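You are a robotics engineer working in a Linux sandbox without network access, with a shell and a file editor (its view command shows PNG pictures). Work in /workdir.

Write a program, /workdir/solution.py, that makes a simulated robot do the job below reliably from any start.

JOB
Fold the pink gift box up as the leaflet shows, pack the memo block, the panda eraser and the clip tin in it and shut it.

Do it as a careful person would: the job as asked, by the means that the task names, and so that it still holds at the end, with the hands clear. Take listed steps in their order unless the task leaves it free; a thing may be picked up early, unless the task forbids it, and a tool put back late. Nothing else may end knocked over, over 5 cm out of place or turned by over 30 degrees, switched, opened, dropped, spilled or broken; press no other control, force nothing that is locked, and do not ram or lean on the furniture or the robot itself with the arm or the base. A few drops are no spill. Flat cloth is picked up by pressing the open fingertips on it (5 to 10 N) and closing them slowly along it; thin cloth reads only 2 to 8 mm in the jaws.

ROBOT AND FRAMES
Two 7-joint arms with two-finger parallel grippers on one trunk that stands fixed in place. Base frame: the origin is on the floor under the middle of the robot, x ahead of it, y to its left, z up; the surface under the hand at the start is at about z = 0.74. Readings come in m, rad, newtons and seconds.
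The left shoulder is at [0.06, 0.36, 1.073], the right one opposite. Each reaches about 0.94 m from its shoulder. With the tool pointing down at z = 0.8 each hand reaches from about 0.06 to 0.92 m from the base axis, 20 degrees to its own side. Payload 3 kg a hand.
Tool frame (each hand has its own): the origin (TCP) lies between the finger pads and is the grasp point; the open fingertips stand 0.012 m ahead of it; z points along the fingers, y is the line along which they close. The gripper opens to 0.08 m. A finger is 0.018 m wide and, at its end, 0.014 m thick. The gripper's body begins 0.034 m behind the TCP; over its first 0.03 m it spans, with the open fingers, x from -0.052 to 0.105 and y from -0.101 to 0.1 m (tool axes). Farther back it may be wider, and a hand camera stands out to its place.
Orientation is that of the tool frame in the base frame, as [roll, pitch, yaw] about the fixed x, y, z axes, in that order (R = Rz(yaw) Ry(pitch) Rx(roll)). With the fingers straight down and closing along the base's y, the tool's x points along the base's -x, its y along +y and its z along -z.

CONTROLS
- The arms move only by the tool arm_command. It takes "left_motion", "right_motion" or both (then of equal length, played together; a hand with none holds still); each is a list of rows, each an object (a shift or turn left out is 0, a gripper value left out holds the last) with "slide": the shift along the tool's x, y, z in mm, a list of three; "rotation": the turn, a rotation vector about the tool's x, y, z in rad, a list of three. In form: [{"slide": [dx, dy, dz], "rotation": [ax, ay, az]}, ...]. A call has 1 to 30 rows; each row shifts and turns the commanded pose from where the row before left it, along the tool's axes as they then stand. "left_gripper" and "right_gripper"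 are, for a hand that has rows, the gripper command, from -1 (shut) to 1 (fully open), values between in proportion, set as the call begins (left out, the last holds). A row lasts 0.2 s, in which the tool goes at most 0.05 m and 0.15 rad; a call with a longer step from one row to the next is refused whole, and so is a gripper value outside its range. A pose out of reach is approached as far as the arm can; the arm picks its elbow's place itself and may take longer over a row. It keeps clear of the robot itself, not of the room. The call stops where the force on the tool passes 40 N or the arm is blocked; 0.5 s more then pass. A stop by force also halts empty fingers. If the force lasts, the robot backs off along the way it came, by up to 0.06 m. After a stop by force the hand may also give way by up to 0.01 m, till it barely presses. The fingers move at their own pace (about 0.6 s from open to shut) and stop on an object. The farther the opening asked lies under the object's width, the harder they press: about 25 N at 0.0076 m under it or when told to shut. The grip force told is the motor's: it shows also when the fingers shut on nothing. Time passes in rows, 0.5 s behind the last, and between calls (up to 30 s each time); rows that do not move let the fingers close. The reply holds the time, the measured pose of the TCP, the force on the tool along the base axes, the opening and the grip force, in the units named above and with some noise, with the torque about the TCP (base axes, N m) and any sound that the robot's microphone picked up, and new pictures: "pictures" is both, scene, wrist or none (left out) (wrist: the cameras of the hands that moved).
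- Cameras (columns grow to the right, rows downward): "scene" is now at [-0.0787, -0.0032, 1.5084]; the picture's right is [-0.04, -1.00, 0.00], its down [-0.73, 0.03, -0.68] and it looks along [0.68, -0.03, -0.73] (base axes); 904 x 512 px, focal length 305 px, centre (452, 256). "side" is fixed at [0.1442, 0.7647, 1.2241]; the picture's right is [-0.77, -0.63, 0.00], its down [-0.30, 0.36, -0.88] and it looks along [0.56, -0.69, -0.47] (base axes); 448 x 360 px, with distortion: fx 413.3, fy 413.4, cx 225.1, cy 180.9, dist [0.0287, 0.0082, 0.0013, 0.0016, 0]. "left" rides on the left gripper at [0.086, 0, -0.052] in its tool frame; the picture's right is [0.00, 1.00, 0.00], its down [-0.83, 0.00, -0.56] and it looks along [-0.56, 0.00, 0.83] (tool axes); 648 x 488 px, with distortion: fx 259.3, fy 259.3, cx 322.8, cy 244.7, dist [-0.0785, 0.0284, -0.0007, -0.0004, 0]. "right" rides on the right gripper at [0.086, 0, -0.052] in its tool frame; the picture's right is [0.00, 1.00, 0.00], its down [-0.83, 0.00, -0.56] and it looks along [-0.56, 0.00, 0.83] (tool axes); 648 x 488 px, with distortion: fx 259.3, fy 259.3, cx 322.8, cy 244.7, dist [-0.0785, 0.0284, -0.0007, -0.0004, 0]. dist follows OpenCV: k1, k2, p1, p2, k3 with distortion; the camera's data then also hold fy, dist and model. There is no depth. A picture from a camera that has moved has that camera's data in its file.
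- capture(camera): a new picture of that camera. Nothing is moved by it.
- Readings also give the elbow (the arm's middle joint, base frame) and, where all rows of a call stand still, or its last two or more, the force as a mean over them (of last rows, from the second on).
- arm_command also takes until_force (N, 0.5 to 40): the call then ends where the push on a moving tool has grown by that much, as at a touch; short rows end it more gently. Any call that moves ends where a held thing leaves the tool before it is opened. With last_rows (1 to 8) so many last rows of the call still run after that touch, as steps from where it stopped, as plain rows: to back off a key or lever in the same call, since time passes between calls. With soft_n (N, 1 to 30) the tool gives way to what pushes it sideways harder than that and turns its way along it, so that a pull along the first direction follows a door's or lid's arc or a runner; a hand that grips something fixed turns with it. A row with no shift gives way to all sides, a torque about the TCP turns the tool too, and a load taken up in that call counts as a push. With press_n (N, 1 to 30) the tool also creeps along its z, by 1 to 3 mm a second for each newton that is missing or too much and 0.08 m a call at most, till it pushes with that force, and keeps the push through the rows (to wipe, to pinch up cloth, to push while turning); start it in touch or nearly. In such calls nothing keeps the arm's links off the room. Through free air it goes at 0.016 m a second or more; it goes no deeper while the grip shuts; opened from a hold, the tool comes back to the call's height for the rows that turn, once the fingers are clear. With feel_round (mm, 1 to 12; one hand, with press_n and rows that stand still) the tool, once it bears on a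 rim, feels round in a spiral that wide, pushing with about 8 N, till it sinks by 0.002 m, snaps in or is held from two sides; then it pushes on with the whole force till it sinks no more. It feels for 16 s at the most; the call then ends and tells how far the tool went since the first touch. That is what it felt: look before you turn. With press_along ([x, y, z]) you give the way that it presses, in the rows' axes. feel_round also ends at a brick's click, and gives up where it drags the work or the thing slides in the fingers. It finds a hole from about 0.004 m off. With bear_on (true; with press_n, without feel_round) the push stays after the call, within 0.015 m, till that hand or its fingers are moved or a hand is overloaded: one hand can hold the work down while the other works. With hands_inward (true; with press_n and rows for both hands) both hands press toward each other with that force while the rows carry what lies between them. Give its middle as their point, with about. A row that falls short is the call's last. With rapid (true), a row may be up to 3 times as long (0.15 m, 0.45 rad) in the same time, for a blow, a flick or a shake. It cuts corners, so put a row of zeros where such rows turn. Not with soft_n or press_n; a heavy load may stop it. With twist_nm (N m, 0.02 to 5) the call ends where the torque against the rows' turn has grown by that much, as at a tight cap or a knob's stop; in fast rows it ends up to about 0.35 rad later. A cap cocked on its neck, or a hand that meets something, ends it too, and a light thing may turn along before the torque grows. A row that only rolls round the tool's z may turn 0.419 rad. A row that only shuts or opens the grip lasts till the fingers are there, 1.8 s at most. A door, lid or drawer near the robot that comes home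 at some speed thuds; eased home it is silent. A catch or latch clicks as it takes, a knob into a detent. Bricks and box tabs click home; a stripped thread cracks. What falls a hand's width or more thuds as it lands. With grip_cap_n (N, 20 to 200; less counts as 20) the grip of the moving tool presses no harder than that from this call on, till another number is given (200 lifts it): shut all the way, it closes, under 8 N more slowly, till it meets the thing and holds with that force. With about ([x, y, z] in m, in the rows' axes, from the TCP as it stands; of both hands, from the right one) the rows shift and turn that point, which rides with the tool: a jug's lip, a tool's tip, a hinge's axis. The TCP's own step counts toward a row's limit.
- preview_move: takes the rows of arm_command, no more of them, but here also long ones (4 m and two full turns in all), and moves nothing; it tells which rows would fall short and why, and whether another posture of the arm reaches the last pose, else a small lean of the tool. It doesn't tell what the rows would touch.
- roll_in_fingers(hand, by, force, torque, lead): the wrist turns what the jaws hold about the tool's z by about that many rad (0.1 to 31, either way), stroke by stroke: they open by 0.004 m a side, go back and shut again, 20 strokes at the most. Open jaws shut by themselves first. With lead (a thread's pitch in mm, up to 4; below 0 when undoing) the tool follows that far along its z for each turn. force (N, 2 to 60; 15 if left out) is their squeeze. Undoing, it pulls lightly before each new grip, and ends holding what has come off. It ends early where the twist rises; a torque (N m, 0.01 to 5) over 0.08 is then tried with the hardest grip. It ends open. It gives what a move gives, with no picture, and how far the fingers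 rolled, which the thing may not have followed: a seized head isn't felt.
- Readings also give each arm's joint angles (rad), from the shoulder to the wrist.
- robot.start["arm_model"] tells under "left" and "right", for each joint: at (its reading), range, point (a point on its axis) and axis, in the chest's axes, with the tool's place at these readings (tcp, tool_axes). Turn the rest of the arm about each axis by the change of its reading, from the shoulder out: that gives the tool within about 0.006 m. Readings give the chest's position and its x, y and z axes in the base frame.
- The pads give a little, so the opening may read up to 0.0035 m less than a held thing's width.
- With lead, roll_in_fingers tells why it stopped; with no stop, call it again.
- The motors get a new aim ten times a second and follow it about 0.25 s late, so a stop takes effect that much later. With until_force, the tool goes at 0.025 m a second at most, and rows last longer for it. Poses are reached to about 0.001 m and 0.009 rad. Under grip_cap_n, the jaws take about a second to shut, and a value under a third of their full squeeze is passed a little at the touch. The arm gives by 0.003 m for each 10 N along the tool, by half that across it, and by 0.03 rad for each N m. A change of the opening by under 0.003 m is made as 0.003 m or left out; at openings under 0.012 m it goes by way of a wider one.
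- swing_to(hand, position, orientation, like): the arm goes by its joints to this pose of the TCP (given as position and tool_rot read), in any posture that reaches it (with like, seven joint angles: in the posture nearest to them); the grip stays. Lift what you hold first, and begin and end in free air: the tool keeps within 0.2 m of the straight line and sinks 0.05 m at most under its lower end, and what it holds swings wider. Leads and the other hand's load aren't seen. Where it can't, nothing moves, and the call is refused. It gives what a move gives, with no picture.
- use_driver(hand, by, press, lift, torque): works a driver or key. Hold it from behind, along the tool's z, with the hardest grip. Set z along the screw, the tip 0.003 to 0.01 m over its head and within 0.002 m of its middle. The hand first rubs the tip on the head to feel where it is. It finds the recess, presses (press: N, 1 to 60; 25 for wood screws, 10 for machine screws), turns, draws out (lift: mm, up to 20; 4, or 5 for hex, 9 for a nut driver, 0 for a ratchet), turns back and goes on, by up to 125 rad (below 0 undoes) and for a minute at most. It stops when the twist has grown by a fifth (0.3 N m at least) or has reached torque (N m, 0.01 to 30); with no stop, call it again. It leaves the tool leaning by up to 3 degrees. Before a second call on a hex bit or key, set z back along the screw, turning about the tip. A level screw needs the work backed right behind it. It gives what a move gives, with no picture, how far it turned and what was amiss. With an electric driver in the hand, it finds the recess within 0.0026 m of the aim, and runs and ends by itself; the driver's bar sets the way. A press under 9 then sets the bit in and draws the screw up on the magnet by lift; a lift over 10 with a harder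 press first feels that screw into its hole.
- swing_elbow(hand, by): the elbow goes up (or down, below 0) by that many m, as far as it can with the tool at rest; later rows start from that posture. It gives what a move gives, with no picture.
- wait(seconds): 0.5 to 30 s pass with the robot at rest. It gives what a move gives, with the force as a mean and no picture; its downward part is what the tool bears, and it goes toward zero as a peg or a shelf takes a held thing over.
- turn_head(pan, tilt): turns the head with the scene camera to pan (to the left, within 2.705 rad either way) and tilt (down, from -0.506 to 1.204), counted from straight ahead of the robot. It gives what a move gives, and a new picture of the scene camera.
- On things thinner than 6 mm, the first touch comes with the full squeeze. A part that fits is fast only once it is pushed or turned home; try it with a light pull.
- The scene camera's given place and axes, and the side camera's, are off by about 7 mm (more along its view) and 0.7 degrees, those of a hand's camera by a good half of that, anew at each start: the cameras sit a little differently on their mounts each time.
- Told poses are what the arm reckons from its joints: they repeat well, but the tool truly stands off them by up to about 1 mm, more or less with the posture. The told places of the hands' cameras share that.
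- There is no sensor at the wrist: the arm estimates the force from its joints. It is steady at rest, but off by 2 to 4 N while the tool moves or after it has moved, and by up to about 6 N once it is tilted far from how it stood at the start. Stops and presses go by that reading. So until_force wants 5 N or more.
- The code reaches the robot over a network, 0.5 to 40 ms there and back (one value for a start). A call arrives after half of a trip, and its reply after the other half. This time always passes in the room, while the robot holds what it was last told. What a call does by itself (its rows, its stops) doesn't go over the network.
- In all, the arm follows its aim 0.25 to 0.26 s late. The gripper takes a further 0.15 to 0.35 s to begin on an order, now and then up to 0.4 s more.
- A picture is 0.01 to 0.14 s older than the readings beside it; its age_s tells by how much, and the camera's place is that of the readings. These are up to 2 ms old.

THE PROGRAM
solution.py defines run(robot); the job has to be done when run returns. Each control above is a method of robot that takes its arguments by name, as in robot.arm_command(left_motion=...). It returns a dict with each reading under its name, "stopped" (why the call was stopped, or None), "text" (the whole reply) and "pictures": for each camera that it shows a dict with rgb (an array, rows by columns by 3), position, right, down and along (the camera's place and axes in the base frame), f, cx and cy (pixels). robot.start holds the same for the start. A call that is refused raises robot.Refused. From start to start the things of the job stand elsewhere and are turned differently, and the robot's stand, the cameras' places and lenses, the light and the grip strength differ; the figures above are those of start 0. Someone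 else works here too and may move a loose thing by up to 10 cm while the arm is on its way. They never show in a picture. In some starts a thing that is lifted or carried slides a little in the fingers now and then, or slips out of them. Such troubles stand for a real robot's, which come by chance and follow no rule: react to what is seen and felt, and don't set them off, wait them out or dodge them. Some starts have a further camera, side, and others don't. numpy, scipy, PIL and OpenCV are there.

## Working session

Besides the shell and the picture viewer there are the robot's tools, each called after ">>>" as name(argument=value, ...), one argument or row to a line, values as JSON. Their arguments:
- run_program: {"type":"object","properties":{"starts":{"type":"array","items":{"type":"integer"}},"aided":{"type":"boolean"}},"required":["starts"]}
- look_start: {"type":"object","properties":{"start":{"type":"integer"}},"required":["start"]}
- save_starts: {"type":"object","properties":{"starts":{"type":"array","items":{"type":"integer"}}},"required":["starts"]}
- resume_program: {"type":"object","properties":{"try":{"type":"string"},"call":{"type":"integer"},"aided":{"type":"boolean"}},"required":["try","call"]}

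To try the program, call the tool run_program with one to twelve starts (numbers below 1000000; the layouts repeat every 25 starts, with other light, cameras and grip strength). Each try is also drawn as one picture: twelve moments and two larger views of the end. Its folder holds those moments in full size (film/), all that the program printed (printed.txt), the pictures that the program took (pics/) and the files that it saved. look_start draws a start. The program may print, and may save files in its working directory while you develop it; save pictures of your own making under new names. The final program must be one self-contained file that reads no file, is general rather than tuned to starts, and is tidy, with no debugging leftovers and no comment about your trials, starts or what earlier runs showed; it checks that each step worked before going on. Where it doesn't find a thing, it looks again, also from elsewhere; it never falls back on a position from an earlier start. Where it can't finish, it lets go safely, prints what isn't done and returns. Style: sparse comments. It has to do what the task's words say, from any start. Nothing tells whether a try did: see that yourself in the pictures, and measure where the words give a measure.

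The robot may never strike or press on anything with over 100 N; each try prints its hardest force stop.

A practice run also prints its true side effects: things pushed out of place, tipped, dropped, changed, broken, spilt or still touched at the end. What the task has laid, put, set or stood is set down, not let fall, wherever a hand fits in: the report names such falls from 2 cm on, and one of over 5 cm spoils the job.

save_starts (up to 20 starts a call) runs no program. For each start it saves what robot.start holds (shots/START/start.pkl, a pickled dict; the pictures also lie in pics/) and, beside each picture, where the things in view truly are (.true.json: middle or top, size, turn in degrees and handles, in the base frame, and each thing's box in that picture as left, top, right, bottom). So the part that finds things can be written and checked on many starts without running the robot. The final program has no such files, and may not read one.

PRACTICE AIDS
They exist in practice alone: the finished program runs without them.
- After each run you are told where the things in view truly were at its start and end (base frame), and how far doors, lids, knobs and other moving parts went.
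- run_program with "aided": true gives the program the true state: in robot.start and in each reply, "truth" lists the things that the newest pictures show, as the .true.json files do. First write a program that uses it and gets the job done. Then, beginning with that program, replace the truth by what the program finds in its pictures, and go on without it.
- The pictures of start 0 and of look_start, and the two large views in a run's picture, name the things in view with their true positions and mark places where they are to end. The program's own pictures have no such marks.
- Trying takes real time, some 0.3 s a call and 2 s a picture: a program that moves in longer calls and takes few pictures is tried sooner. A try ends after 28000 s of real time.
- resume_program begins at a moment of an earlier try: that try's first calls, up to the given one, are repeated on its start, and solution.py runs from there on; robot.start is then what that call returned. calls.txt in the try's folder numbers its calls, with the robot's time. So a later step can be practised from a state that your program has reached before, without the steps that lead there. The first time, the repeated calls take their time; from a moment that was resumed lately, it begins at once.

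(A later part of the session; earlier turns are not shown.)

```bash
cd /workdir; ls; wc -l dev/*.py; cat build.sh; cat dev/core.py dev/shape.py
```

```text
__pycache__
build.sh
dev
dev_old
pics
runs
shots
solution.py
start0
   25 dev/base0.py
   65 dev/base1.py
  167 dev/core.py
   70 dev/dbg.py
   13 dev/ev.py
  179 dev/fold.py
  169 dev/job0.py
  135 dev/job1.py
   48 dev/kin.py
   20 dev/lib.py
   15 dev/m.py
   21 dev/maps.py
    8 dev/p.py
   44 dev/p_full.py
  107 dev/pack.py
  248 dev/see.py
   91 dev/shape.py
   17 dev/t1.py
   17 dev/t2.py
   12 dev/t3.py
   18 dev/t4.py
   13 dev/t5.py
   14 dev/t6.py
    3 dev/t7.py
    8 dev/v.py
 1527 total
cd /workdir; cat dev/core.py dev/shape.py dev/see.py dev/job0.py dev/fold.py dev/pack.py dev/job1.py dev/dbg.py dev/p.py > solution.py; python3 -m py_compile solution.py
import copy
import re

import numpy as np
import cv2
from scipy.ndimage import map_coordinates
from scipy.spatial.transform import Rotation

HANDS = ("left", "right")
UP = np.array([0.0, 0.0, 1.0])
TIP = 11.7                      # fingertips ahead of the TCP; all lengths are in mm
FINGER = (8.7, 13.5)            # a fingertip's half width and its thickness
CARD = 3.0


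def vec(*parts):
    return np.array(parts, float)


def turn(axis, degrees):
    return Rotation.from_rotvec(np.radians(degrees) * np.asarray(axis, float)).as_matrix()


def rx(degrees):
    return turn((1, 0, 0), degrees)


def ry(degrees):
    return turn((0, 1, 0), degrees)


def rz(degrees):
    return turn((0, 0, 1), degrees)


def sind(degrees):
    return np.sin(np.radians(degrees))


def cosd(degrees):
    return np.cos(np.radians(degrees))


ALONG = np.diag([-1.0, 1.0, -1.0])      # fingers down, closing along y
ACROSS = {"left": rz(-90) @ ALONG, "right": rz(90) @ ALONG}     # closing along x, camera outward


def jaws(opening):
    return float(np.clip(opening / 40 - 1, -1, 1))


class Failed(Exception):
    pass


class Frame:
    """A place on the table and a heading."""

    def __init__(self, x, y, z, yaw):
        self.origin, self.yaw, self.axes = vec(x, y, z), yaw, rz(yaw)

    def out(self, point):
        return self.origin + self.axes @ np.asarray(point, float)

    def into(self, point):
        return self.axes.T @ (np.asarray(point, float) - self.origin)

    def distance(self, other):
        """About how far a point of the box lies from its place in the other frame."""
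        return np.linalg.norm(self.origin - other.origin) + 2 * abs(self.yaw - other.yaw)


WORLD = Frame(0, 0, 0, 0)


class Arms:
    """Moves the hands through poses given in a frame."""

    def __init__(self, robot):
        self.robot = robot
        self.reply = robot.start
        self.aim = {hand: self.pose(hand) for hand in HANDS}
        self.bearing, self.sounds = set(), []

    def pose(self, hand):
        rot = Rotation.from_euler("xyz", self.reply[hand + "_tool_rot"]).as_matrix()
        return 1000 * vec(*self.reply[hand + "_position"]), rot

    def force(self, hand):
        return vec(*self.reply[hand + "_force"])

    def opening(self, hand):
        return 1000 * self.reply[hand + "_gripper_width"]

    def note(self, reply):
        self.reply = reply
        self.sounds += re.findall(r"heard: (.*)", reply["text"])
        return reply

    def call(self, **arguments):
        return self.note(self.robot.arm_command(**arguments))

    def wait(self, seconds):
        self.note(self.robot.wait(seconds=seconds))

    def path(self, hand, frame, poses, step):
        """Cuts the way through the poses into pieces that fit in a row each."""
        start, rot = self.aim[hand]
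        path = []
        for point, axes in poses:
            end, goal = frame.out(point), frame.axes @ axes
            twist = Rotation.from_matrix(rot.T @ goal).as_rotvec()
            count = int(np.ceil(max(1, np.linalg.norm(end - start) / step, np.linalg.norm(twist) / 0.12)))
            path += [(start + (end - start) * s, rot @ Rotation.from_rotvec(twist * s).as_matrix())
                     for s in np.linspace(0, 1, count + 1)[1:]]
            start, rot = end, goal
        return path

    def rows(self, hand, path):
        rows = []
        for end, goal in path:
            start, rot = self.aim[hand]
            rows.append({"slide": (rot.T @ (end - start)).tolist(),
                         "rotation": Rotation.from_matrix(rot.T @ goal).as_rotvec().tolist()})
            self.aim[hand] = end, goal
        return rows

    def move(self, hand, frame, poses, step=35, opening=None, carrying=False, **options):
        """Returns whether the hand ran through all poses without a stop."""
        self.let_up(hand)
        path = self.path(hand, frame, poses, step)
        if opening is not None:
            options[hand + "_gripper"] = jaws(opening)
        while path:
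            reply = self.call(**{hand + "_motion": self.rows(hand, path[:30])}, **options)
            why = reply["stopped"] or ""
            if why or any(word in reply["text"] for word in SHORT):
                self.settle(hand)
                if carrying or "held thing" not in why:
                    return False
                row = int(re.search(r"stopped in row (\d+)", reply["text"]).group(1))
                path = self.path(hand, WORLD, path[min(row, len(path)) - 1:], step * 1.5)
            else:
                path = path[30:]
        return True

    def settle(self, hand):
        self.aim[hand] = self.pose(hand)

    def grip(self, hand, opening, **options):
        self.call(**{hand + "_motion": [{}] * 4, hand + "_gripper": jaws(opening)}, **options)

    def bear_on(self, hand, newtons):
        down = self.aim[hand][1].T @ -UP
        self.call(**{hand + "_motion": [{}] * 8}, press_n=newtons, bear_on=True, press_along=down.tolist())
        self.settle(hand)
        self.bearing.add(hand)

    def let_up(self, hand):
        """Ends a lasting press. Its depth is part of the robot's aim, so the aim is taken anew."""
        if hand in self.bearing:
            self.bearing.discard(hand)
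            self.call(**{hand + "_motion": [{"slide": (self.aim[hand][1].T @ UP * 25).tolist()}, {}]})
            self.settle(hand)


SHORT = ("out of reach", "leant on", "as much as was asked")


# The blank, in the box's frame: u away from the robot, v toward the lid, origin under the base's middle.
SIDE, END, WALL = 91.5, 81.6, 49.0      # the base's half sizes and the walls' height
EAR, ROLL, FRONT = 78.2, 6.8, 102.0     # the ears' creases; the wall top; front wall to inner wall's edge
LID, FLAP, WING, LID_SIDE, TAB = 153.0, 40.4, 38.0, 87.0, 3.2
TABLE, TRAY, TRAY_FLOOR = 740.0, (270, 120), 744.0
U, V = vec(1, 0, 0), vec(0, 1, 0)
SIDES = {1: "far", -1: "near"}
ENDS = {1: "back", -1: "front"}


def both_halves(*half):
    return list(half) + [(-u, v) for u, v in reversed(half)]


def panels():
    """Each panel's parent, a point of its crease, the way out from the crease, and its outline."""
    rim, top = END + WALL, END + WALL + LID
    found = {
        "base": (None, None, None, both_halves((SIDE, -END), (SIDE, END))),
        "front": ("base", -END * V, -V, both_halves((SIDE, -rim), (SIDE, -END))),
        "top": ("front", -rim * V, -V, both_halves((87, -rim - ROLL), (87, -rim))),
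        "inner": ("top", -(rim + ROLL) * V, -V, both_halves((87, -END - FRONT), (87, -rim - ROLL))),
        "back": ("base", END * V, V, both_halves((SIDE, END), (SIDE, rim))),
        "lid": ("back", rim * V, V, both_halves((LID_SIDE, rim), (LID_SIDE, top))),
        "flap": ("lid", top * V, V, both_halves((81.5, top), (69.5, top + FLAP))),
    }
    for s, side in SIDES.items():
        found[side] = ("base", s * SIDE * U, s * U,
                       [(s * u, v) for u, v in ((SIDE, -EAR), (SIDE + WALL, -EAR), (SIDE + WALL, EAR), (SIDE, EAR))])
        found[side + " wing"] = ("lid", s * LID_SIDE * U, s * U, [(s * u, v) for u, v in (
            (87, 137), (100, 143), (112, 154.5), (122, 169.5), (127, 184), (127, 263), (87, 277.5))])
        for e, end in ENDS.items():
            found[f"{side} {end} ear"] = (side, e * EAR * V, e * V, [(s * u, e * v) for u, v in (
                (94, EAR), (139.5, EAR), (137, 124), (126, 136), (94, 136))])
    return found


PANELS = panels()
SLOTS = [[(s * 31.5, -75.5), (s * 69, -75.5), (s * 69, -71), (s * 31.5, -71)] for s in SIDES]


def folded(angles):
    """Each panel's rotation and shift in the box's frame."""
    places = {"base": (np.eye(3), np.zeros(3))}
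    for name, (parent, point, out, _) in PANELS.items():
        if parent:
            pivot = point + UP * CARD / 2
            sine, cosine = sind(angles.get(name, 0)), cosd(angles.get(name, 0))
            rot = np.eye(3) + np.outer((cosine - 1) * out + sine * UP, out) + np.outer((cosine - 1) * UP - sine * out, UP)
            places[name] = places[parent][0] @ rot, places[parent][0] @ (pivot - rot @ pivot) + places[parent][1]
    return places


def within(outline, points):
    corners = vec(*outline)
    ways, offsets = np.roll(corners, -1, 0) - corners, points[:, None, :2] - corners
    sides = ways[:, 0] * offsets[..., 1] - ways[:, 1] * offsets[..., 0]
    return (sides >= 0).all(1) | (sides <= 0).all(1)


def edge_points(spacing=5.0):
    """Points along the edges of the panels and slots: panel, place, way along, way out, and whether it is a cut."""
    found = []
    loops = [(name, panel[3], 1) for name, panel in PANELS.items()] + [("base", slot, -1) for slot in SLOTS]
    for name, outline, sense in loops:
        corners = np.c_[vec(*outline), np.zeros(len(outline))]
        for start, end in zip(corners, np.roll(corners, -1, 0)):
            length = np.linalg.norm(end - start)
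            way = (end - start) / length
            out = np.cross(way, UP) * np.sign(np.cross(way, UP) @ (start - corners.mean(0))) * sense
            for s in np.arange(length % spacing / 2 + spacing / 2, length - 2, spacing):
                point = start + way * s
                if name == "inner" and out[1] < -0.9 and 33 < abs(point[0]) < 68:
                    point = point + TAB * out
                cut = sense < 0 or not any(within(panel[3], (point + 4 * out)[None]) for panel in PANELS.values())
                found.append((name, point, way, out, cut))
    return map(np.array, zip(*found))


EDGE_NAMES, EDGE_POINTS, EDGE_WAYS, EDGE_OUTS, EDGE_CUTS = edge_points()


def placed(box, places, names, points):
    """Points of the flat blank, folded and put in the room."""
    out = np.empty_like(points)
    for name, (rot, shift) in places.items():
        own = names == name
        out[own] = points[own] @ rot.T + shift
    return box.origin + out @ box.axes.T
```

```bash
cd /workdir; cat dev/see.py
```

```text
def sample(image, pixels):
    flat = pixels.reshape(-1, 2)
    return map_coordinates(image, [flat[:, 1], flat[:, 0]], order=1, mode="nearest").reshape(pixels.shape[:-1])


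PINK = np.float32([1, -1.7, 0.7])       # weights of the log colours; blind to warm or cool light


class View:
    """A picture with its camera. A mount is the camera's error: a shift (mm) and a turn (degrees) in its axes."""

    def __init__(self, camera, picture, mount):
        self.camera, self.picture, self.mount = camera, picture, mount
        rgb = cv2.GaussianBlur(picture["rgb"].astype(np.float32), (0, 0), 0.7) + 4
        self.size = vec(*rgb.shape[1::-1])
        if camera in HANDS:
            self.size[1] = picture["cy"] + 0.32 * picture["f"]      # the fingers begin here
        pinkness = np.log(rgb) @ PINK
        cloth = (rgb[..., 1] >= np.percentile(rgb[..., 1], 60)) & (rgb.max(2) < 254)
        cloth &= pinkness <= np.percentile(pinkness[cloth], 30) + 0.12
        rgb /= np.median(rgb[cloth], axis=0)
        red, green, blue = np.moveaxis(rgb, 2, 0)
        self.warm, self.cool, self.light = np.log(red / green), np.log(blue / green), np.log(green)
        self.redness, self.pinkness = red - green, np.log(rgb) @ PINK - 0.17

    def moved(self, mounts):
        other = copy.copy(self)
        other.mount = mounts.get(self.camera, self.mount)
        return other

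    def pose(self, mount=None):
        mount = self.mount if mount is None else mount
        axes = np.array([self.picture[key] for key in ("right", "down", "along")], float).T
        return 1000 * vec(*self.picture["position"]) + axes @ mount[:3], axes @ turn(mount[3:], 1)

    def project(self, points, mount=None):
        position, axes = self.pose(mount)
        local = (points - position) @ axes
        x, y = np.clip(local[..., :2] / np.maximum(local[..., 2:], 1e-6), -3, 3).T
        k1, k2, p1, p2, k3 = self.picture.get("dist", np.zeros(5))
        r2 = x * x + y * y
        radial = 1 + r2 * (k1 + r2 * (k2 + r2 * k3))
        x, y = (x * radial + 2 * p1 * x * y + p2 * (r2 + 2 * x * x), y * radial + p1 * (r2 + 2 * y * y) + 2 * p2 * x * y)
        f = self.picture["f"]
        return np.array([f * x + self.picture["cx"] - 0.5, self.picture.get("fy", f) * y + self.picture["cy"] - 0.5]).T

    def inside(self, pixels, margin=0):
        return ((pixels >= margin) & (pixels <= self.size - 1 - margin)).all(-1)

    def plan(self, image, xs, ys, z):
        """The image laid out on a level plane (rows along x), and where the camera sees that plane."""
        grid = np.stack([*np.meshgrid(xs, ys, indexing="ij"), np.full((len(xs), len(ys)), z)], -1)
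        pixels = self.project(grid).astype(np.float32)
        flat = cv2.remap(image.astype(np.float32), pixels[..., 0], pixels[..., 1], cv2.INTER_LINEAR)
        return flat, self.inside(pixels)

    def shadow(self, points, z):
        """Where the camera's rays through the points meet a level plane."""
        position = self.pose()[0]
        return position + (points - position) * (z - position[2]) / (points[:, 2:] - position[2])

    def outline(self, box, angles, reach, among=True):
        """Pairs the model's edges that show with the nearest step from pink to not pink."""
        places = folded(angles)
        eyes = {name: rot.T @ (box.into(self.pose()[0]) - shift) for name, (rot, shift) in places.items()}
        eye = np.array([eyes[name] for name in EDGE_NAMES])
        points = EDGE_POINTS + CARD * UP * (eye[:, 2:] > 0)
        ray = (eye - points) / np.linalg.norm(eye - points, axis=1, keepdims=True)

        def seen(points):
            return self.project(placed(box, places, EDGE_NAMES, points))

        def met(points, beyond):
            """Whether the ray through each point meets another panel, up to so many times the point's distance."""
            spots, meets = placed(Frame(0, 0, 0, 0), places, EDGE_NAMES, points), np.zeros(len(points), bool)
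            for name, (rot, shift) in places.items():
                way = (spots - shift) @ rot - eyes[name]
                part = (CARD / 2 - eyes[name][2]) / (way[:, 2] + 1e-9)
                meets |= (part > 0) & (part < beyond) & (EDGE_NAMES != name) & within(
                    PANELS[name][3], eyes[name] + way * part[:, None])
            return meets

        pixels = seen(points)
        normal = (seen(points + EDGE_WAYS) - pixels) @ vec((0, 1), (-1, 0))
        normal /= np.linalg.norm(normal, axis=1, keepdims=True) + 1e-9
        normal *= np.sign(np.sum(normal * (pixels - seen(points - 5 * EDGE_OUTS)), 1, keepdims=True))
        wide = np.sum(normal * (pixels - seen(points - 25 * EDGE_OUTS)), 1) > 4
        free = ~met(points + 2.5 * EDGE_OUTS, 9) & ~met(points + 7 * EDGE_OUTS, 9) & (EDGE_CUTS | (EDGE_NAMES != "base"))
        cut = EDGE_CUTS & (np.sum(ray * EDGE_OUTS, 1) > 0.55)
        keep = np.flatnonzero(among & (free | cut) & wide & ~met(points - 3 * EDGE_OUTS, 0.99) & self.inside(pixels, 6))
        steps = np.arange(-reach - 3, reach + 3.1, 0.5)
        lines = pixels[keep, None] + normal[keep, None] * steps[:, None]
        redness, pink = sample(self.redness, lines), sample(self.pinkness, lines)
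        fall = redness[:, 4:-8] - redness[:, 8:-4]
        fall = fall * (pink[:, :-12] > 0) * (np.minimum(pink[:, 12:], pink[:, 9:-3]) < 0.03)
        best = np.argmax(fall * (1 - 0.4 * np.abs(steps[6:-6]) / reach), 1)
        near = np.abs(np.arange(fall.shape[1]) - best[:, None]) <= 3
        weight = np.maximum(fall - 0.5 * fall[np.arange(len(best)), best][:, None], 0) * near
        offset = (weight * steps[6:-6]).sum(1) / (weight.sum(1) + 1e-9)
        found = fall.max(1, initial=0) > 0.035
        use = keep[found]
        return EDGE_NAMES[use], points[use], normal[use], pixels[use] + normal[use] * offset[found, None], len(keep)


class Fit:
    """The box's place, and the angles and mounts left free, that lay its outline on the pictures."""

    def __init__(self, views, box, angles, loose=None, calibrate=(), reaches=(14, 8, 4, 3)):
        loose = loose or {}
        mounts = {view.camera: view.mount for view in views if view.camera in calibrate}
        start = np.r_[box.origin[:2], box.yaw, [angles.get(name, 0) for name in loose], *mounts.values()]
        spread = np.r_[60, 60, 20, list(loose.values()), [4, 4, 4, 0.4, 0.4, 0.4] * len(mounts)]

        def unpack(x):
            own = x[3 + len(loose):].reshape(-1, 6)
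            return Frame(x[0], x[1], TABLE, x[2]), {**angles, **dict(zip(loose, x[3:]))}, dict(zip(mounts, own))

        def misses(x):
            frame, bends, own = unpack(x)
            places = folded(bends)
            return np.concatenate([
                np.sum(normal * (view.project(placed(frame, places, names, points), own.get(view.camera)) - goal), 1)
                for view, (names, points, normal, goal, _) in zip(views, pairs)])

        x = start.copy()
        for reach in reaches:
            self.box, self.angles, self.mounts = unpack(x)
            pairs = [view.moved(self.mounts).outline(self.box, self.angles, reach) for view in views]
            miss = misses(x)
            slopes = np.array([(misses(x + 0.05 * e) - miss) / 0.05 for e in np.eye(len(x))]).T
            change = np.zeros(len(x))
            for scale in (reach / 2, reach / 3, reach / 4, reach / 5):
                weight = 1 / (1 + ((miss + slopes @ change) / scale) ** 2) ** 2
                stiffness = slopes.T * weight @ slopes + np.diag(spread ** -2.0)
                change = np.linalg.solve(stiffness, (start - x) / spread ** 2 - slopes.T * weight @ miss)
            x += change
        self.box, self.angles, self.mounts = unpack(x)
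        self.pairs, self.miss = pairs, misses(x)
        self.doubt = np.sqrt(np.diag(np.linalg.inv(stiffness)))
        self.matched = np.sum(np.abs(self.miss) < 1.5)
        self.share = self.matched / max(1, sum(pair[4] for pair in pairs))
        self.good = self.matched >= 30 and self.share >= 0.4 and self.doubt[:2].max() < 4


def family(name):
    return [name] + [kin for child, panel in PANELS.items() if panel[0] == name for kin in family(child)]


def measure(view, box, angles, ranges):
    """Fits the box to a view, trying each of the named panels over its whole range."""
    def support(name, angle):
        trial = {**angles, name: angle}
        names, points, normal, goal, count = view.outline(box, trial, 2, np.isin(EDGE_NAMES, family(name)))
        return len(names) - 0.4 * count - 0.03 * abs(angle - angles.get(name, 0))

    loose = {name: 5 for name, panel in PANELS.items() if name in angles or name in ranges or panel[0] in angles}
    fit = Fit([view], box, angles, loose)
    box, angles = fit.box, dict(fit.angles)
    for name, (low, high) in ranges.items():
        angles[name] = max([angles[name], *range(low, high + 1, 3)], key=lambda angle: support(name, angle))
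    return Fit([view], box, angles, loose, reaches=(6, 4, 3))


def match(views, evidence, shape, around, span, cell, yaws, z, ring=20):
    """Slides and turns a shape over a level plane. Returns how well it covers the evidence (at most 1), and where.

    evidence(view) is an image from -1 to 1; shape(yaw) gives convex outlines about the origin."""
    half = int((max(np.abs(part).max() for part in shape(0)) * 1.45 + ring) / cell)
    xs, ys = (middle + cell * np.arange(-half - span // cell, half + span // cell + 1) for middle in around[:2])
    plan = np.zeros((len(xs), len(ys)), np.float32)
    for view in reversed(views):
        flat, seen = view.plan(evidence(view), xs, ys, z)
        plan[seen] = flat[seen]
    disc = cv2.getStructuringElement(cv2.MORPH_ELLIPSE, (2 * int(ring / cell) + 1,) * 2)
    best = (-1, None)
    for yaw in yaws:
        mask = np.zeros((2 * half + 1,) * 2, np.uint8)
        for part in shape(yaw):
            cv2.fillConvexPoly(mask, cv2.convexHull(np.round(8 * (part[:, 1::-1] / cell + half)).astype(np.int32)), 1, shift=3)
        border = cv2.dilate(mask, disc) - mask
        pattern = (mask / mask.sum() - border / border.sum()) / 2
        _, score, _, (j, i) = cv2.minMaxLoc(cv2.matchTemplate(plan, pattern.astype(np.float32), cv2.TM_CCORR))
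        if score > best[0]:
            best = score, Frame(xs[i + half], ys[j + half], TABLE, yaw)
    return best


def soft(image, width=0.08):
    return np.clip(image / width, -1, 1)


def block(length, width, height=0):
    return np.array([(x * length / 2, y * width / 2, z * height / 2) for x in (-1, 1) for y in (-1, 1) for z in (-1, 1)])


def search_box(views, near, angles, span, swing):
    def shape(yaw):
        parts = [(np.c_[vec(*PANELS[name][3]), np.full(len(PANELS[name][3]), CARD)] @ rot.T + shift) @ rz(yaw).T
                 for name, (rot, shift) in folded(angles).items()]
        return [views[0].shadow(near.origin + part, TABLE + CARD) - near.origin for part in parts]

    return match(views, lambda view: soft(view.pinkness), shape, near.origin, span, 5,
                 near.yaw + np.arange(-swing, swing + 1, 3), TABLE + CARD)


def search_tray(views, around, span):
    return match(views, lambda view: soft(np.minimum(view.cool - view.warm - 0.2, -view.light - 0.2)),
                 lambda yaw: [block(*TRAY) @ rz(yaw).T], around, span, 4, range(-90, 90, 3), TABLE + 9)


def search_edge(view, box):
    """The x of the table's front edge, where the bright cloth ends, or None."""
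    xs, ys = np.arange(250, box.origin[0] + 20, 2.0), box.origin[1] + np.arange(-450, 400, 4.0)
    (light, seen), pinkness = view.plan(view.light, xs, ys, TABLE), view.plan(view.pinkness, xs, ys, TABLE)[0]
    bare = seen & (pinkness < 0)
    votes = (bare[6:] & bare[:-6] & (light[6:] > -0.4) & (light[6:] - light[:-6] > 0.15)).sum(1)
    if votes.max(initial=0) < 20:
        return None
    last = np.flatnonzero(votes >= 0.7 * votes.max())[-1]
    return xs[last + 1]


DISC = np.array([(24.5 * cosd(a), 24.5 * sind(a), z) for a in range(0, 360, 15) for z in (-9, 9)])
ITEMS = {   # corners about the middle, the turn that leaves it the same, its colour, its place in the box
    "memo block": (block(50, 50, 18), 90, lambda view: np.minimum(-view.cool - 0.22, 0.25 - np.abs(view.warm)), (36, 16, 0)),
    "clip tin": (DISC, 1, lambda view: -view.warm - np.abs(view.cool) - 0.17, (-36, 16, 0)),
    "panda eraser": (block(50, 28, 17), 180, lambda view: np.minimum(
        0.17 - np.hypot(view.warm, view.cool), (view.light + 0.55) / 2), (0, -35, 90)),
}


def search_item(view, name, around, span, floor):
    corners, period, colour, _ = ITEMS[name]
    z, found = floor + 9, Frame(around[0], around[1], TABLE, 0)

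    def shape(yaw):
        middle = vec(*found.origin[:2], z)
        return [view.shadow(middle + corners @ rz(yaw).T, z) - middle]

    def evidence(view):
        return cv2.morphologyEx(soft(colour(view)), cv2.MORPH_CLOSE, np.ones((5, 5), np.uint8))

    for reach, cell, step in ((span, 2.5, 10), (10, 1, 5), (4, 0.5, 1)):
        yaws = np.arange(0, period, step) if step > 1 else found.yaw + np.arange(-4, 5)
        score, found = match([view], evidence, shape, found.origin, reach, cell, yaws, z, ring=7)
    return score, found
```

```bash
cd /workdir; cat dev/job0.py dev/fold.py
```

```text
LEFT, RIGHT = ACROSS["left"], ACROSS["right"]
OTHER = {"left": "right", "right": "left"}
LOOKOUT = {"left": (vec(0, 70, 200), LEFT), "right": (vec(0, -120, 200), RIGHT)}
OVER_LID = vec(0, 280, 200), LEFT
OVER_ALL = vec(0, 240, 300), LEFT
AT_FRONT = vec(0, -190, 170), rx(20) @ RIGHT


class Worker:
    """Keeps track of the box, and moves the hands in its frame."""

    def __init__(self, robot):
        self.robot, self.arms = robot, Arms(robot)
        self.mounts = {camera: np.zeros(6) for camera in ("scene", *HANDS)}
        self.box, self.angles = Frame(600, 100, TABLE, 0), {}
        self.goal = self.tray = self.edge = None

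    def go(self, hand, *poses, **options):
        return self.arms.move(hand, self.box, poses, **options)

    def where(self, hand):
        return self.box.into(self.arms.pose(hand)[0])

    def above(self, hand, height):
        point, rot = self.arms.aim[hand]
        point = self.box.into(point)
        return vec(point[0], point[1], max(height, point[2])), self.box.axes.T @ rot

    def visit(self, hand, point, axes, height=110, **options):
        """Goes up, over and down to a pose."""
        self.arms.let_up(hand)
        over = vec(point[0], point[1], max(height, point[2]))
        self.go(hand, self.above(hand, height), (over, axes), (point, axes), **options)
        if np.linalg.norm(self.where(hand) - point) > 2.5:
            self.arms.settle(hand)
            self.go(hand, (point, axes))

    def view(self, camera):
        return View(camera, self.robot.capture(camera=camera)["pictures"][camera], self.mounts[camera])

    def view_from(self, hand, point, axes):
        self.visit(hand, point, axes, height=min(point[2], 230), opening=80)
        self.arms.wait(0.5)
        return self.view(hand)

    def fit(self, view, ranges):
        fit = measure(view, self.box, self.angles, ranges)
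        if not fit.good:
            rough = self.box
            for span, swing in ((140, 36), (40, 9)):
                rough = search_box([view], rough, self.angles, span, swing)[1]
            fit = measure(view, rough, self.angles, ranges)
        return fit

    def look(self, hand, ranges=None, pose=None):
        """Brings the box's place and angles up to date. Returns how far it had moved."""
        point, axes = pose or LOOKOUT[hand]
        for aside in ((0, 0, 0), (-40, 0, 50), (30, 0, 110)):
            fit = self.fit(self.view_from(hand, point + aside, axes), ranges or {})
            if fit.good:
                moved = fit.box.distance(self.box)
                self.box = fit.box
                self.angles = {name: angle for name, angle in fit.angles.items() if name in self.angles or abs(angle) > 3}
                return moved
        raise Failed("the box can't be made out")

    def angle(self, name):
        return self.angles.get(name, 0)

    def touch(self, hand, point, axes, opening):
        self.visit(hand, point + UP * (TIP + 7), axes, opening=opening)
        self.go(hand, (point + UP * (TIP - 6), axes), step=2.5, until_force=6)

    def secure(self, hand, point, axes, ranges=None, pose=None, newtons=26, opening=80):
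        """One hand holds the card down, and the other looks whether it still lies where it was."""
        for _ in range(3):
            self.touch(hand, point, axes, opening)
            self.arms.bear_on(hand, newtons)
            if self.look(OTHER[hand], ranges, pose) < 14:
                return
            self.visit(hand, *LOOKOUT[hand])
            if self.box.distance(self.goal) > 45:
                self.shift() if self.angle("inner") > 60 else self.lay_out()
        raise Failed("the box doesn't stay put")

    def find_blank(self):
        views = [View(camera, self.robot.start["pictures"][camera], self.mounts[camera]) for camera in (*HANDS, "scene")]
        for lookout in ((480, 150), (600, 300), (480, 0), None):
            score, self.box = search_box(views, Frame(600, 100, TABLE, 0), {}, 400, 90)
            if score > 0.5:
                return views
            if lookout:
                self.arms.move("left", WORLD, [(vec(*lookout, TABLE + 340), ALONG)])
                views = [self.view("left"), self.view("scene")]
        raise Failed("the flat box isn't to be seen")

    def find_tray(self, views):
        rough = search_tray(sorted(views, key=lambda view: view.camera != "right"), (600, -150), 400)[1]
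        for x, y in (rough.origin[:2], (600, -200), (650, -380), (720, -120)):
            self.arms.move("right", WORLD, [(vec(x - 60, min(y, self.box.origin[1] - 260), TABLE + 270), ALONG)])
            self.arms.wait(0.5)
            score, self.tray = search_tray([self.view("right")], (x, y), 200)
            if score > 0.4:
                return
        raise Failed("the tray isn't to be seen")

    def find_edge(self):
        for u, v, height in ((0, 70, 200), (-60, 0, 280), (-100, 60, 330)):
            self.edge = search_edge(self.view_from("left", vec(u, v, height), LEFT), self.box)
            if self.edge:
                return
        raise Failed("the table's edge isn't to be seen")

    def tray_reach(self):
        return self.tray.origin[1] + (block(*TRAY) @ self.tray.axes.T)[:, 1].max()

    def lay_out(self):
        """Slides the box under two fingertips till it lies square where both hands reach it."""
        for _ in range(5):
            way, swing = self.goal.origin - self.box.origin, self.goal.yaw - self.box.yaw
            if np.linalg.norm(way) < 12 and abs(swing) < 8:
                return
            if np.linalg.norm(way) < 30 and abs(swing) > 8:     # it turns only while it slides
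                way = way + 60 * V
            self.touch("left", vec(0, 30, CARD), LEFT, 80)
            grip = self.where("left")
            count = int(np.clip(np.linalg.norm(way) / 5, 8, 27))
            frames = [Frame(*(self.box.origin + 1.1 * way * s), self.box.yaw + np.clip(1.3 * swing, -45, 45) * s * s)
                      for s in np.r_[0, 0, np.linspace(0, 1, count)]]
            self.arms.move("left", WORLD, [(frame.out(grip), frame.axes @ LEFT) for frame in frames], press_n=16)
            self.arms.bearing.add("left")
            self.box = Frame(*(self.box.origin + 0.9 * way), self.box.yaw + 0.7 * swing)
            self.look("left")
        if self.box.distance(self.goal) > 40:
            raise Failed("the box won't slide into reach")

    def shift(self):
        """Slides the box by its finished front wall."""
        grasp = vec(0, -EAR, 28 + TIP), ALONG
        for _ in range(3):
            self.visit("right", *grasp, opening=30)
            self.arms.grip("right", 0)
            if 6 < self.arms.opening("right") < 16:
                self.box = self.goal
                self.go("right", grasp, step=12)
            self.arms.grip("right", 30)
            self.go("right", self.above("right", 110))
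            self.look("right")
            if self.box.distance(self.goal) < 12:
                return
        raise Failed("the box won't slide")

    def calibrate(self):
        """Finds how the hand cameras sit on their mounts, from turned views of the flat box."""
        for _ in range(3):
            views = [self.view_from("left", *pose) for pose in (
                LOOKOUT["left"], (vec(-10, 80, 260), ALONG), (vec(40, 160, 230), rz(-35) @ LEFT))]
            views += [self.view_from("right", *pose) for pose in (
                (vec(-10, -120, 260), ALONG), (vec(20, -130, 170), rz(25) @ RIGHT), LOOKOUT["right"])]
            fit = Fit(views, self.box, {}, calibrate=HANDS, reaches=(14, 10, 6, 4, 3))
            if all(Fit([view.moved(fit.mounts)], fit.box, {}, reaches=(3,)).share > 0.5 for view in views):
                self.box = fit.box
                self.mounts.update(fit.mounts)
                return
            self.look("left")
            self.lay_out()
        raise Failed("the views of the box don't agree")


def pusher(hinge, out, axes):
    """The pose for a fingertip whose leading lower edge is so far out from a crease and so high."""
    k = int(abs(axes[:, 1] @ out) > abs(axes[:, 0] @ out))
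    corner = -np.sign(axes[:, k] @ out) * FINGER[k] * axes[:, k] + TIP * axes[:, 2]
    corner = corner + np.sign(-axes[2, 1 - k]) * FINGER[1 - k] * axes[:, 1 - k] * (abs(axes[2, 1 - k]) > 0.02)
    return lambda reach, height: (hinge + out * reach + UP * height - corner, axes)


def at_front(v, z, opening=48):
    """The pose that puts the outer face of the right hand's inner fingertip at v and z."""
    return vec(0, v - FINGER[1] - opening / 2, z + TIP), ALONG


def on_lid(wall, lid, length):
    """The left fingertip on the lid's outer face; late in the arc it rolls onto its rear edge."""
    a = wall + lid
    tilt = min(50, 195 - a)
    axes = rx(-tilt) @ LEFT
    rolled = a > 180 - tilt
    length -= 2 * FINGER[0] * rolled
    point = vec(0, END + WALL * cosd(wall) + length * cosd(a) + 1.5 * sind(a),
                1.5 + WALL * sind(wall) + length * sind(a) - 1.5 * cosd(a))
    return point - TIP * axes[:, 2] - (1 if rolled else -1) * FINGER[0] * axes[:, 0], axes


def astride(lid):
    """One left finger on the lid, the other behind the back wall."""
    axes = rx(lid - 98) @ ALONG
    length = 79 * axes[1, 1] / sind(lid) - 2
    point = vec(0, END - length * sind(lid) + 1.5 * cosd(lid), 1.5 + WALL + length * cosd(lid) + 1.5 * sind(lid))
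    return point + 40 * axes[:, 1] - TIP * axes[:, 2], axes


class Folder(Worker):
    """The single strokes. A crease keeps little more than half its bend, so each is bent well past its angle."""

    def pry(self, hand, hinge, out, length, axes, angle=50):
        """Lifts a flat panel by its edge, far enough that it stays off the table."""
        tip, preload = pusher(hinge, out, axes), 5
        self.visit(hand, *tip(length + 7, 6), opening=0)
        self.go(hand, tip(length + 7, -4), step=1.3, until_force=6)
        low = self.where(hand)[2] - tip(0, 0)[0][2]
        self.go(hand, tip(length + 7, low + 0.5))
        self.go(hand, tip(length - 12, low + 0.5), step=2, until_force=6)
        edge = (self.where(hand) - tip(0, 0)[0]) @ out
        self.go(hand, tip(edge + 2, low + 0.5), tip(edge + 2, low - 0.7), tip(edge - preload, low - 0.7), step=1.8)
        for part in np.array_split(np.linspace(0, angle, 13)[1:], 3):
            self.go(hand, *[tip(edge - preload - length * (1 - cosd(a)), low + length * sind(a)) for a in part],
                    step=0.09 * length)
        self.arms.wait(1)
        self.go(hand, tip(length + 8, 0.55 * length), step=8)

    def bend(self, hand, hinge, out, length, axes, angle, dwell):
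        tip, below = pusher(hinge, out, axes), 9

        def on(a):
            radius, drop = (length, below) if a <= 90 else (length - below, 0)
            return tip(radius * cosd(a) + 1.5 * sind(a) - 3, 1.5 - 1.5 * cosd(a) + radius * sind(a) - drop)

        self.visit(hand, *tip(length + 6, on(18)[0][2] - tip(0, 0)[0][2]), opening=0)
        for part in np.array_split(np.linspace(18, angle, 18), 2):
            self.go(hand, *[on(a) for a in part], step=7)
        self.arms.wait(dwell)
        self.go(hand, on((angle + 95) / 2), on(95), tip(22, length - below), step=15)

    def tuck_ear(self, hand, side, end, axes):
        """Ploughs an ear round with one finger while the other backs the side wall."""
        def at(inward, along, opening):
            return vec(side * (SIDE - inward + opening / 2), end * (EAR + along + FINGER[0]), 30 + TIP), axes

        wide = 34
        self.visit(hand, *at(-32, 36, wide), opening=wide)
        self.go(hand, at(-14, 36, wide), at(4, 32, wide), at(16, 20, wide), step=7)
        self.go(hand, at(22, 4, wide), at(22, -12, wide), step=7)
        self.go(hand, at(20, -24, 22), at(18, -38, 20), step=4, opening=20)
        self.arms.wait(5)
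        self.go(hand, at(19, -20, 20), at(19, 12, 20), step=8)

    def crease_front(self):
        """Bends the front wall and the wall top past their angles; both spring back half way."""
        hand, start = "right", 20

        def over(a, length):
            return at_front(-END + ROLL * sind(a / 2) + length * sind(a) - 1.5 * cosd(a),
                            WALL + 1.5 + ROLL * cosd(a / 2) + length * cosd(a) + 1.5 * sind(a))

        def rim(wall, top):
            return at_front(-END - WALL * cosd(wall) - 53 * cosd(wall + top) + 13,
                            1.5 + WALL * sind(wall) + 53 * sind(wall + top), 0)

        self.visit(hand, *at_front(-END - FRONT - 5, 20), opening=48)
        self.go(hand, at_front(-END - FRONT + 30, 20), step=3, until_force=5)
        gap = 100 * cosd(start) + END + self.where(hand)[1] - at_front(0, 0)[0][1]
        for part in np.array_split(np.linspace(start, 92, 15), 3):
            self.go(hand, *[at_front(-END - 100 * cosd(a) + gap * (92 - a) / 72 + 2, 20 + 100 * (sind(a) - sind(start)))
                            for a in part], step=9)
        self.go(hand, over(20, 31), over(35, 33), over(50, 36), over(65, 39), over(78, 42), step=6)
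        self.arms.wait(2)
        self.go(hand, at_front(-70, 85), at_front(-105, 102), at_front(-125, 106), step=12)
        self.go(hand, at_front(-100, 106, 0), opening=0)
        self.go(hand, *[rim(*p) for p in ((54, 33), (55, 45), (57, 60), (59, 75), (60, 90), (60, 100), (60, 110))], step=4)
        self.arms.wait(4)
        self.go(hand, rim(58, 90), rim(56, 70), at_front(-75, 104, 0), step=8)

    def roll_in(self, bias):
        """Raises the front wall and rolls the inner wall down over the ears. Returns False if it jams."""
        hand = "right"

        def face(wall, top, length):
            a = wall + top
            return at_front(-END - WALL * cosd(wall) - length * cosd(a) - 1.5 * sind(a),
                            1.5 + WALL * sind(wall) + length * sind(a) - 1.5 * cosd(a))

        self.visit(hand, *at_front(-110, 80), height=120, opening=48)
        self.go(hand, *[face(*p) for p in ((50, 58, 43), (58, 67, 45), (67, 75, 46), (75, 83, 48), (82, 90, 50))], step=4)
        for v, z, opening in ((-32, 51, 48), (-31, 43, 48), (-31, 37, 40), (-34, 24, 36), (-39, 12, 31), (-39, 6, 31)):
            self.go(hand, at_front(v + bias * (z > 20), z, opening), step=3, opening=opening, until_force=20)
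            if self.arms.force(hand)[2] > 22 or self.where(hand)[2] > z + TIP + 12:
                self.go(hand, at_front(-32, 56), face(75, 83, 48), face(58, 67, 45), at_front(-110, 85), step=6, opening=48)
                return False
        return True

    def pinch_front(self, tilt):
        """Squeezes the two walls together and rocks the tabs into their slots. Returns whether they clicked."""
        hand, heard = "right", len(self.arms.sounds)
        for _ in range(2):
            self.go(hand, (vec(0, -73, 6 + TIP), ALONG), step=2, opening=0)
        for a in range(5, tilt + 1, 5):
            self.go(hand, (vec(0, -END - 1.5, 8) + rx(a) @ vec(0, 10.5 - 0.28 * a, TIP), rx(a) @ ALONG), step=1)
            self.arms.wait(0.5)
        self.go(hand, (vec(0, -EAR, 7 + TIP), ALONG), step=1)
        self.arms.wait(1)
        self.go(hand, (vec(0, -76, 8 + TIP), ALONG), step=2, opening=31)
        self.arms.wait(1)
        return any("click" in sound for sound in self.arms.sounds[heard:])

    def raise_back(self):
        hand, radius = "left", 208
        tip = pusher(vec(0, END, 0), V, ALONG)
        self.visit(hand, *tip(radius + 28, 18), height=200, opening=0)
        for part in np.array_split(np.linspace(5, 108, 20), 5):
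            self.go(hand, *[tip(radius * cosd(a), radius * sind(a)) for a in part], step=20)
        self.arms.wait(4)
        self.go(hand, *[tip(radius * cosd(a), radius * sind(a)) for a in (95, 80, 65, 50)], tip(200, 170), step=25)

    def swing_lid(self):
        hand = "left"
        self.visit(hand, *on_lid(25, 0, 215), height=260, opening=0)
        self.go(hand, on_lid(25, 0, 130))
        self.go(hand, *[on_lid(a, 0, 128 + a / 30) for a in (45, 60, 75, 90)], step=15)
        self.go(hand, *[on_lid(90, a, 131 + a / 25) for a in (10, 20, 30, 38)], step=10)
        self.go("right", (vec(0, -130, 70), rx(35) @ RIGHT), (vec(0, -170, 110), rx(45) @ RIGHT), opening=40)
        self.go(hand, *[on_lid(90, a, 133) for a in (48, 58, 65, 73)], step=6)

    def tuck(self, extra):
        """The left hand takes lid and back wall between its fingers, the right pushes the flap in."""
        def at(v, z, tilt=45):
            return vec(0, v, z), rx(tilt) @ RIGHT

        self.go("right", at(-85, 156, 35), at(-53.5, 136, 35), opening=40)
        self.go("right", at(-54, 109, 35), step=8)
        self.go("left", self.above("left", 150))
        self.box = Frame(*self.box.out(9 * V), self.box.yaw)       # the push on the flap takes the box back so far
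        point, axes = astride(70)
        self.go("left", (point + vec(0, 30, 70), axes), (point + vec(0, 5, 15), axes), opening=80)
        self.go("left", (point, axes), step=6)
        self.go("right", at(-71, 139, 35), at(-117, 154, 35), at(-108, 119), at(-99, 109))
        self.go("right", at(-98, 96), at(-95, 84), step=4)
        self.go("right", at(-90, 81), at(-84, 79), at(-76.5 + extra, 77), step=2.5)
        for lid, v, z in ((73, -77, 75), (76, -77.5, 73), (79, -78, 71)):
            self.go("right", at(v + extra, z), step=4)
            self.go("left", astride(lid), step=4)
        self.go("right", at(-95, 76), at(-170, 110), step=15)
        self.go("left", *[astride(lid) for lid in (82, 85, 88, 90, 92, 93)], step=2, until_force=12)
        self.arms.wait(3)
        point, axes = astride(90)
        self.go("left", (point + vec(0, 4, 5), axes), (point + vec(0, 4, 15), axes), (point + vec(0, 4, 100), axes), step=10)
```

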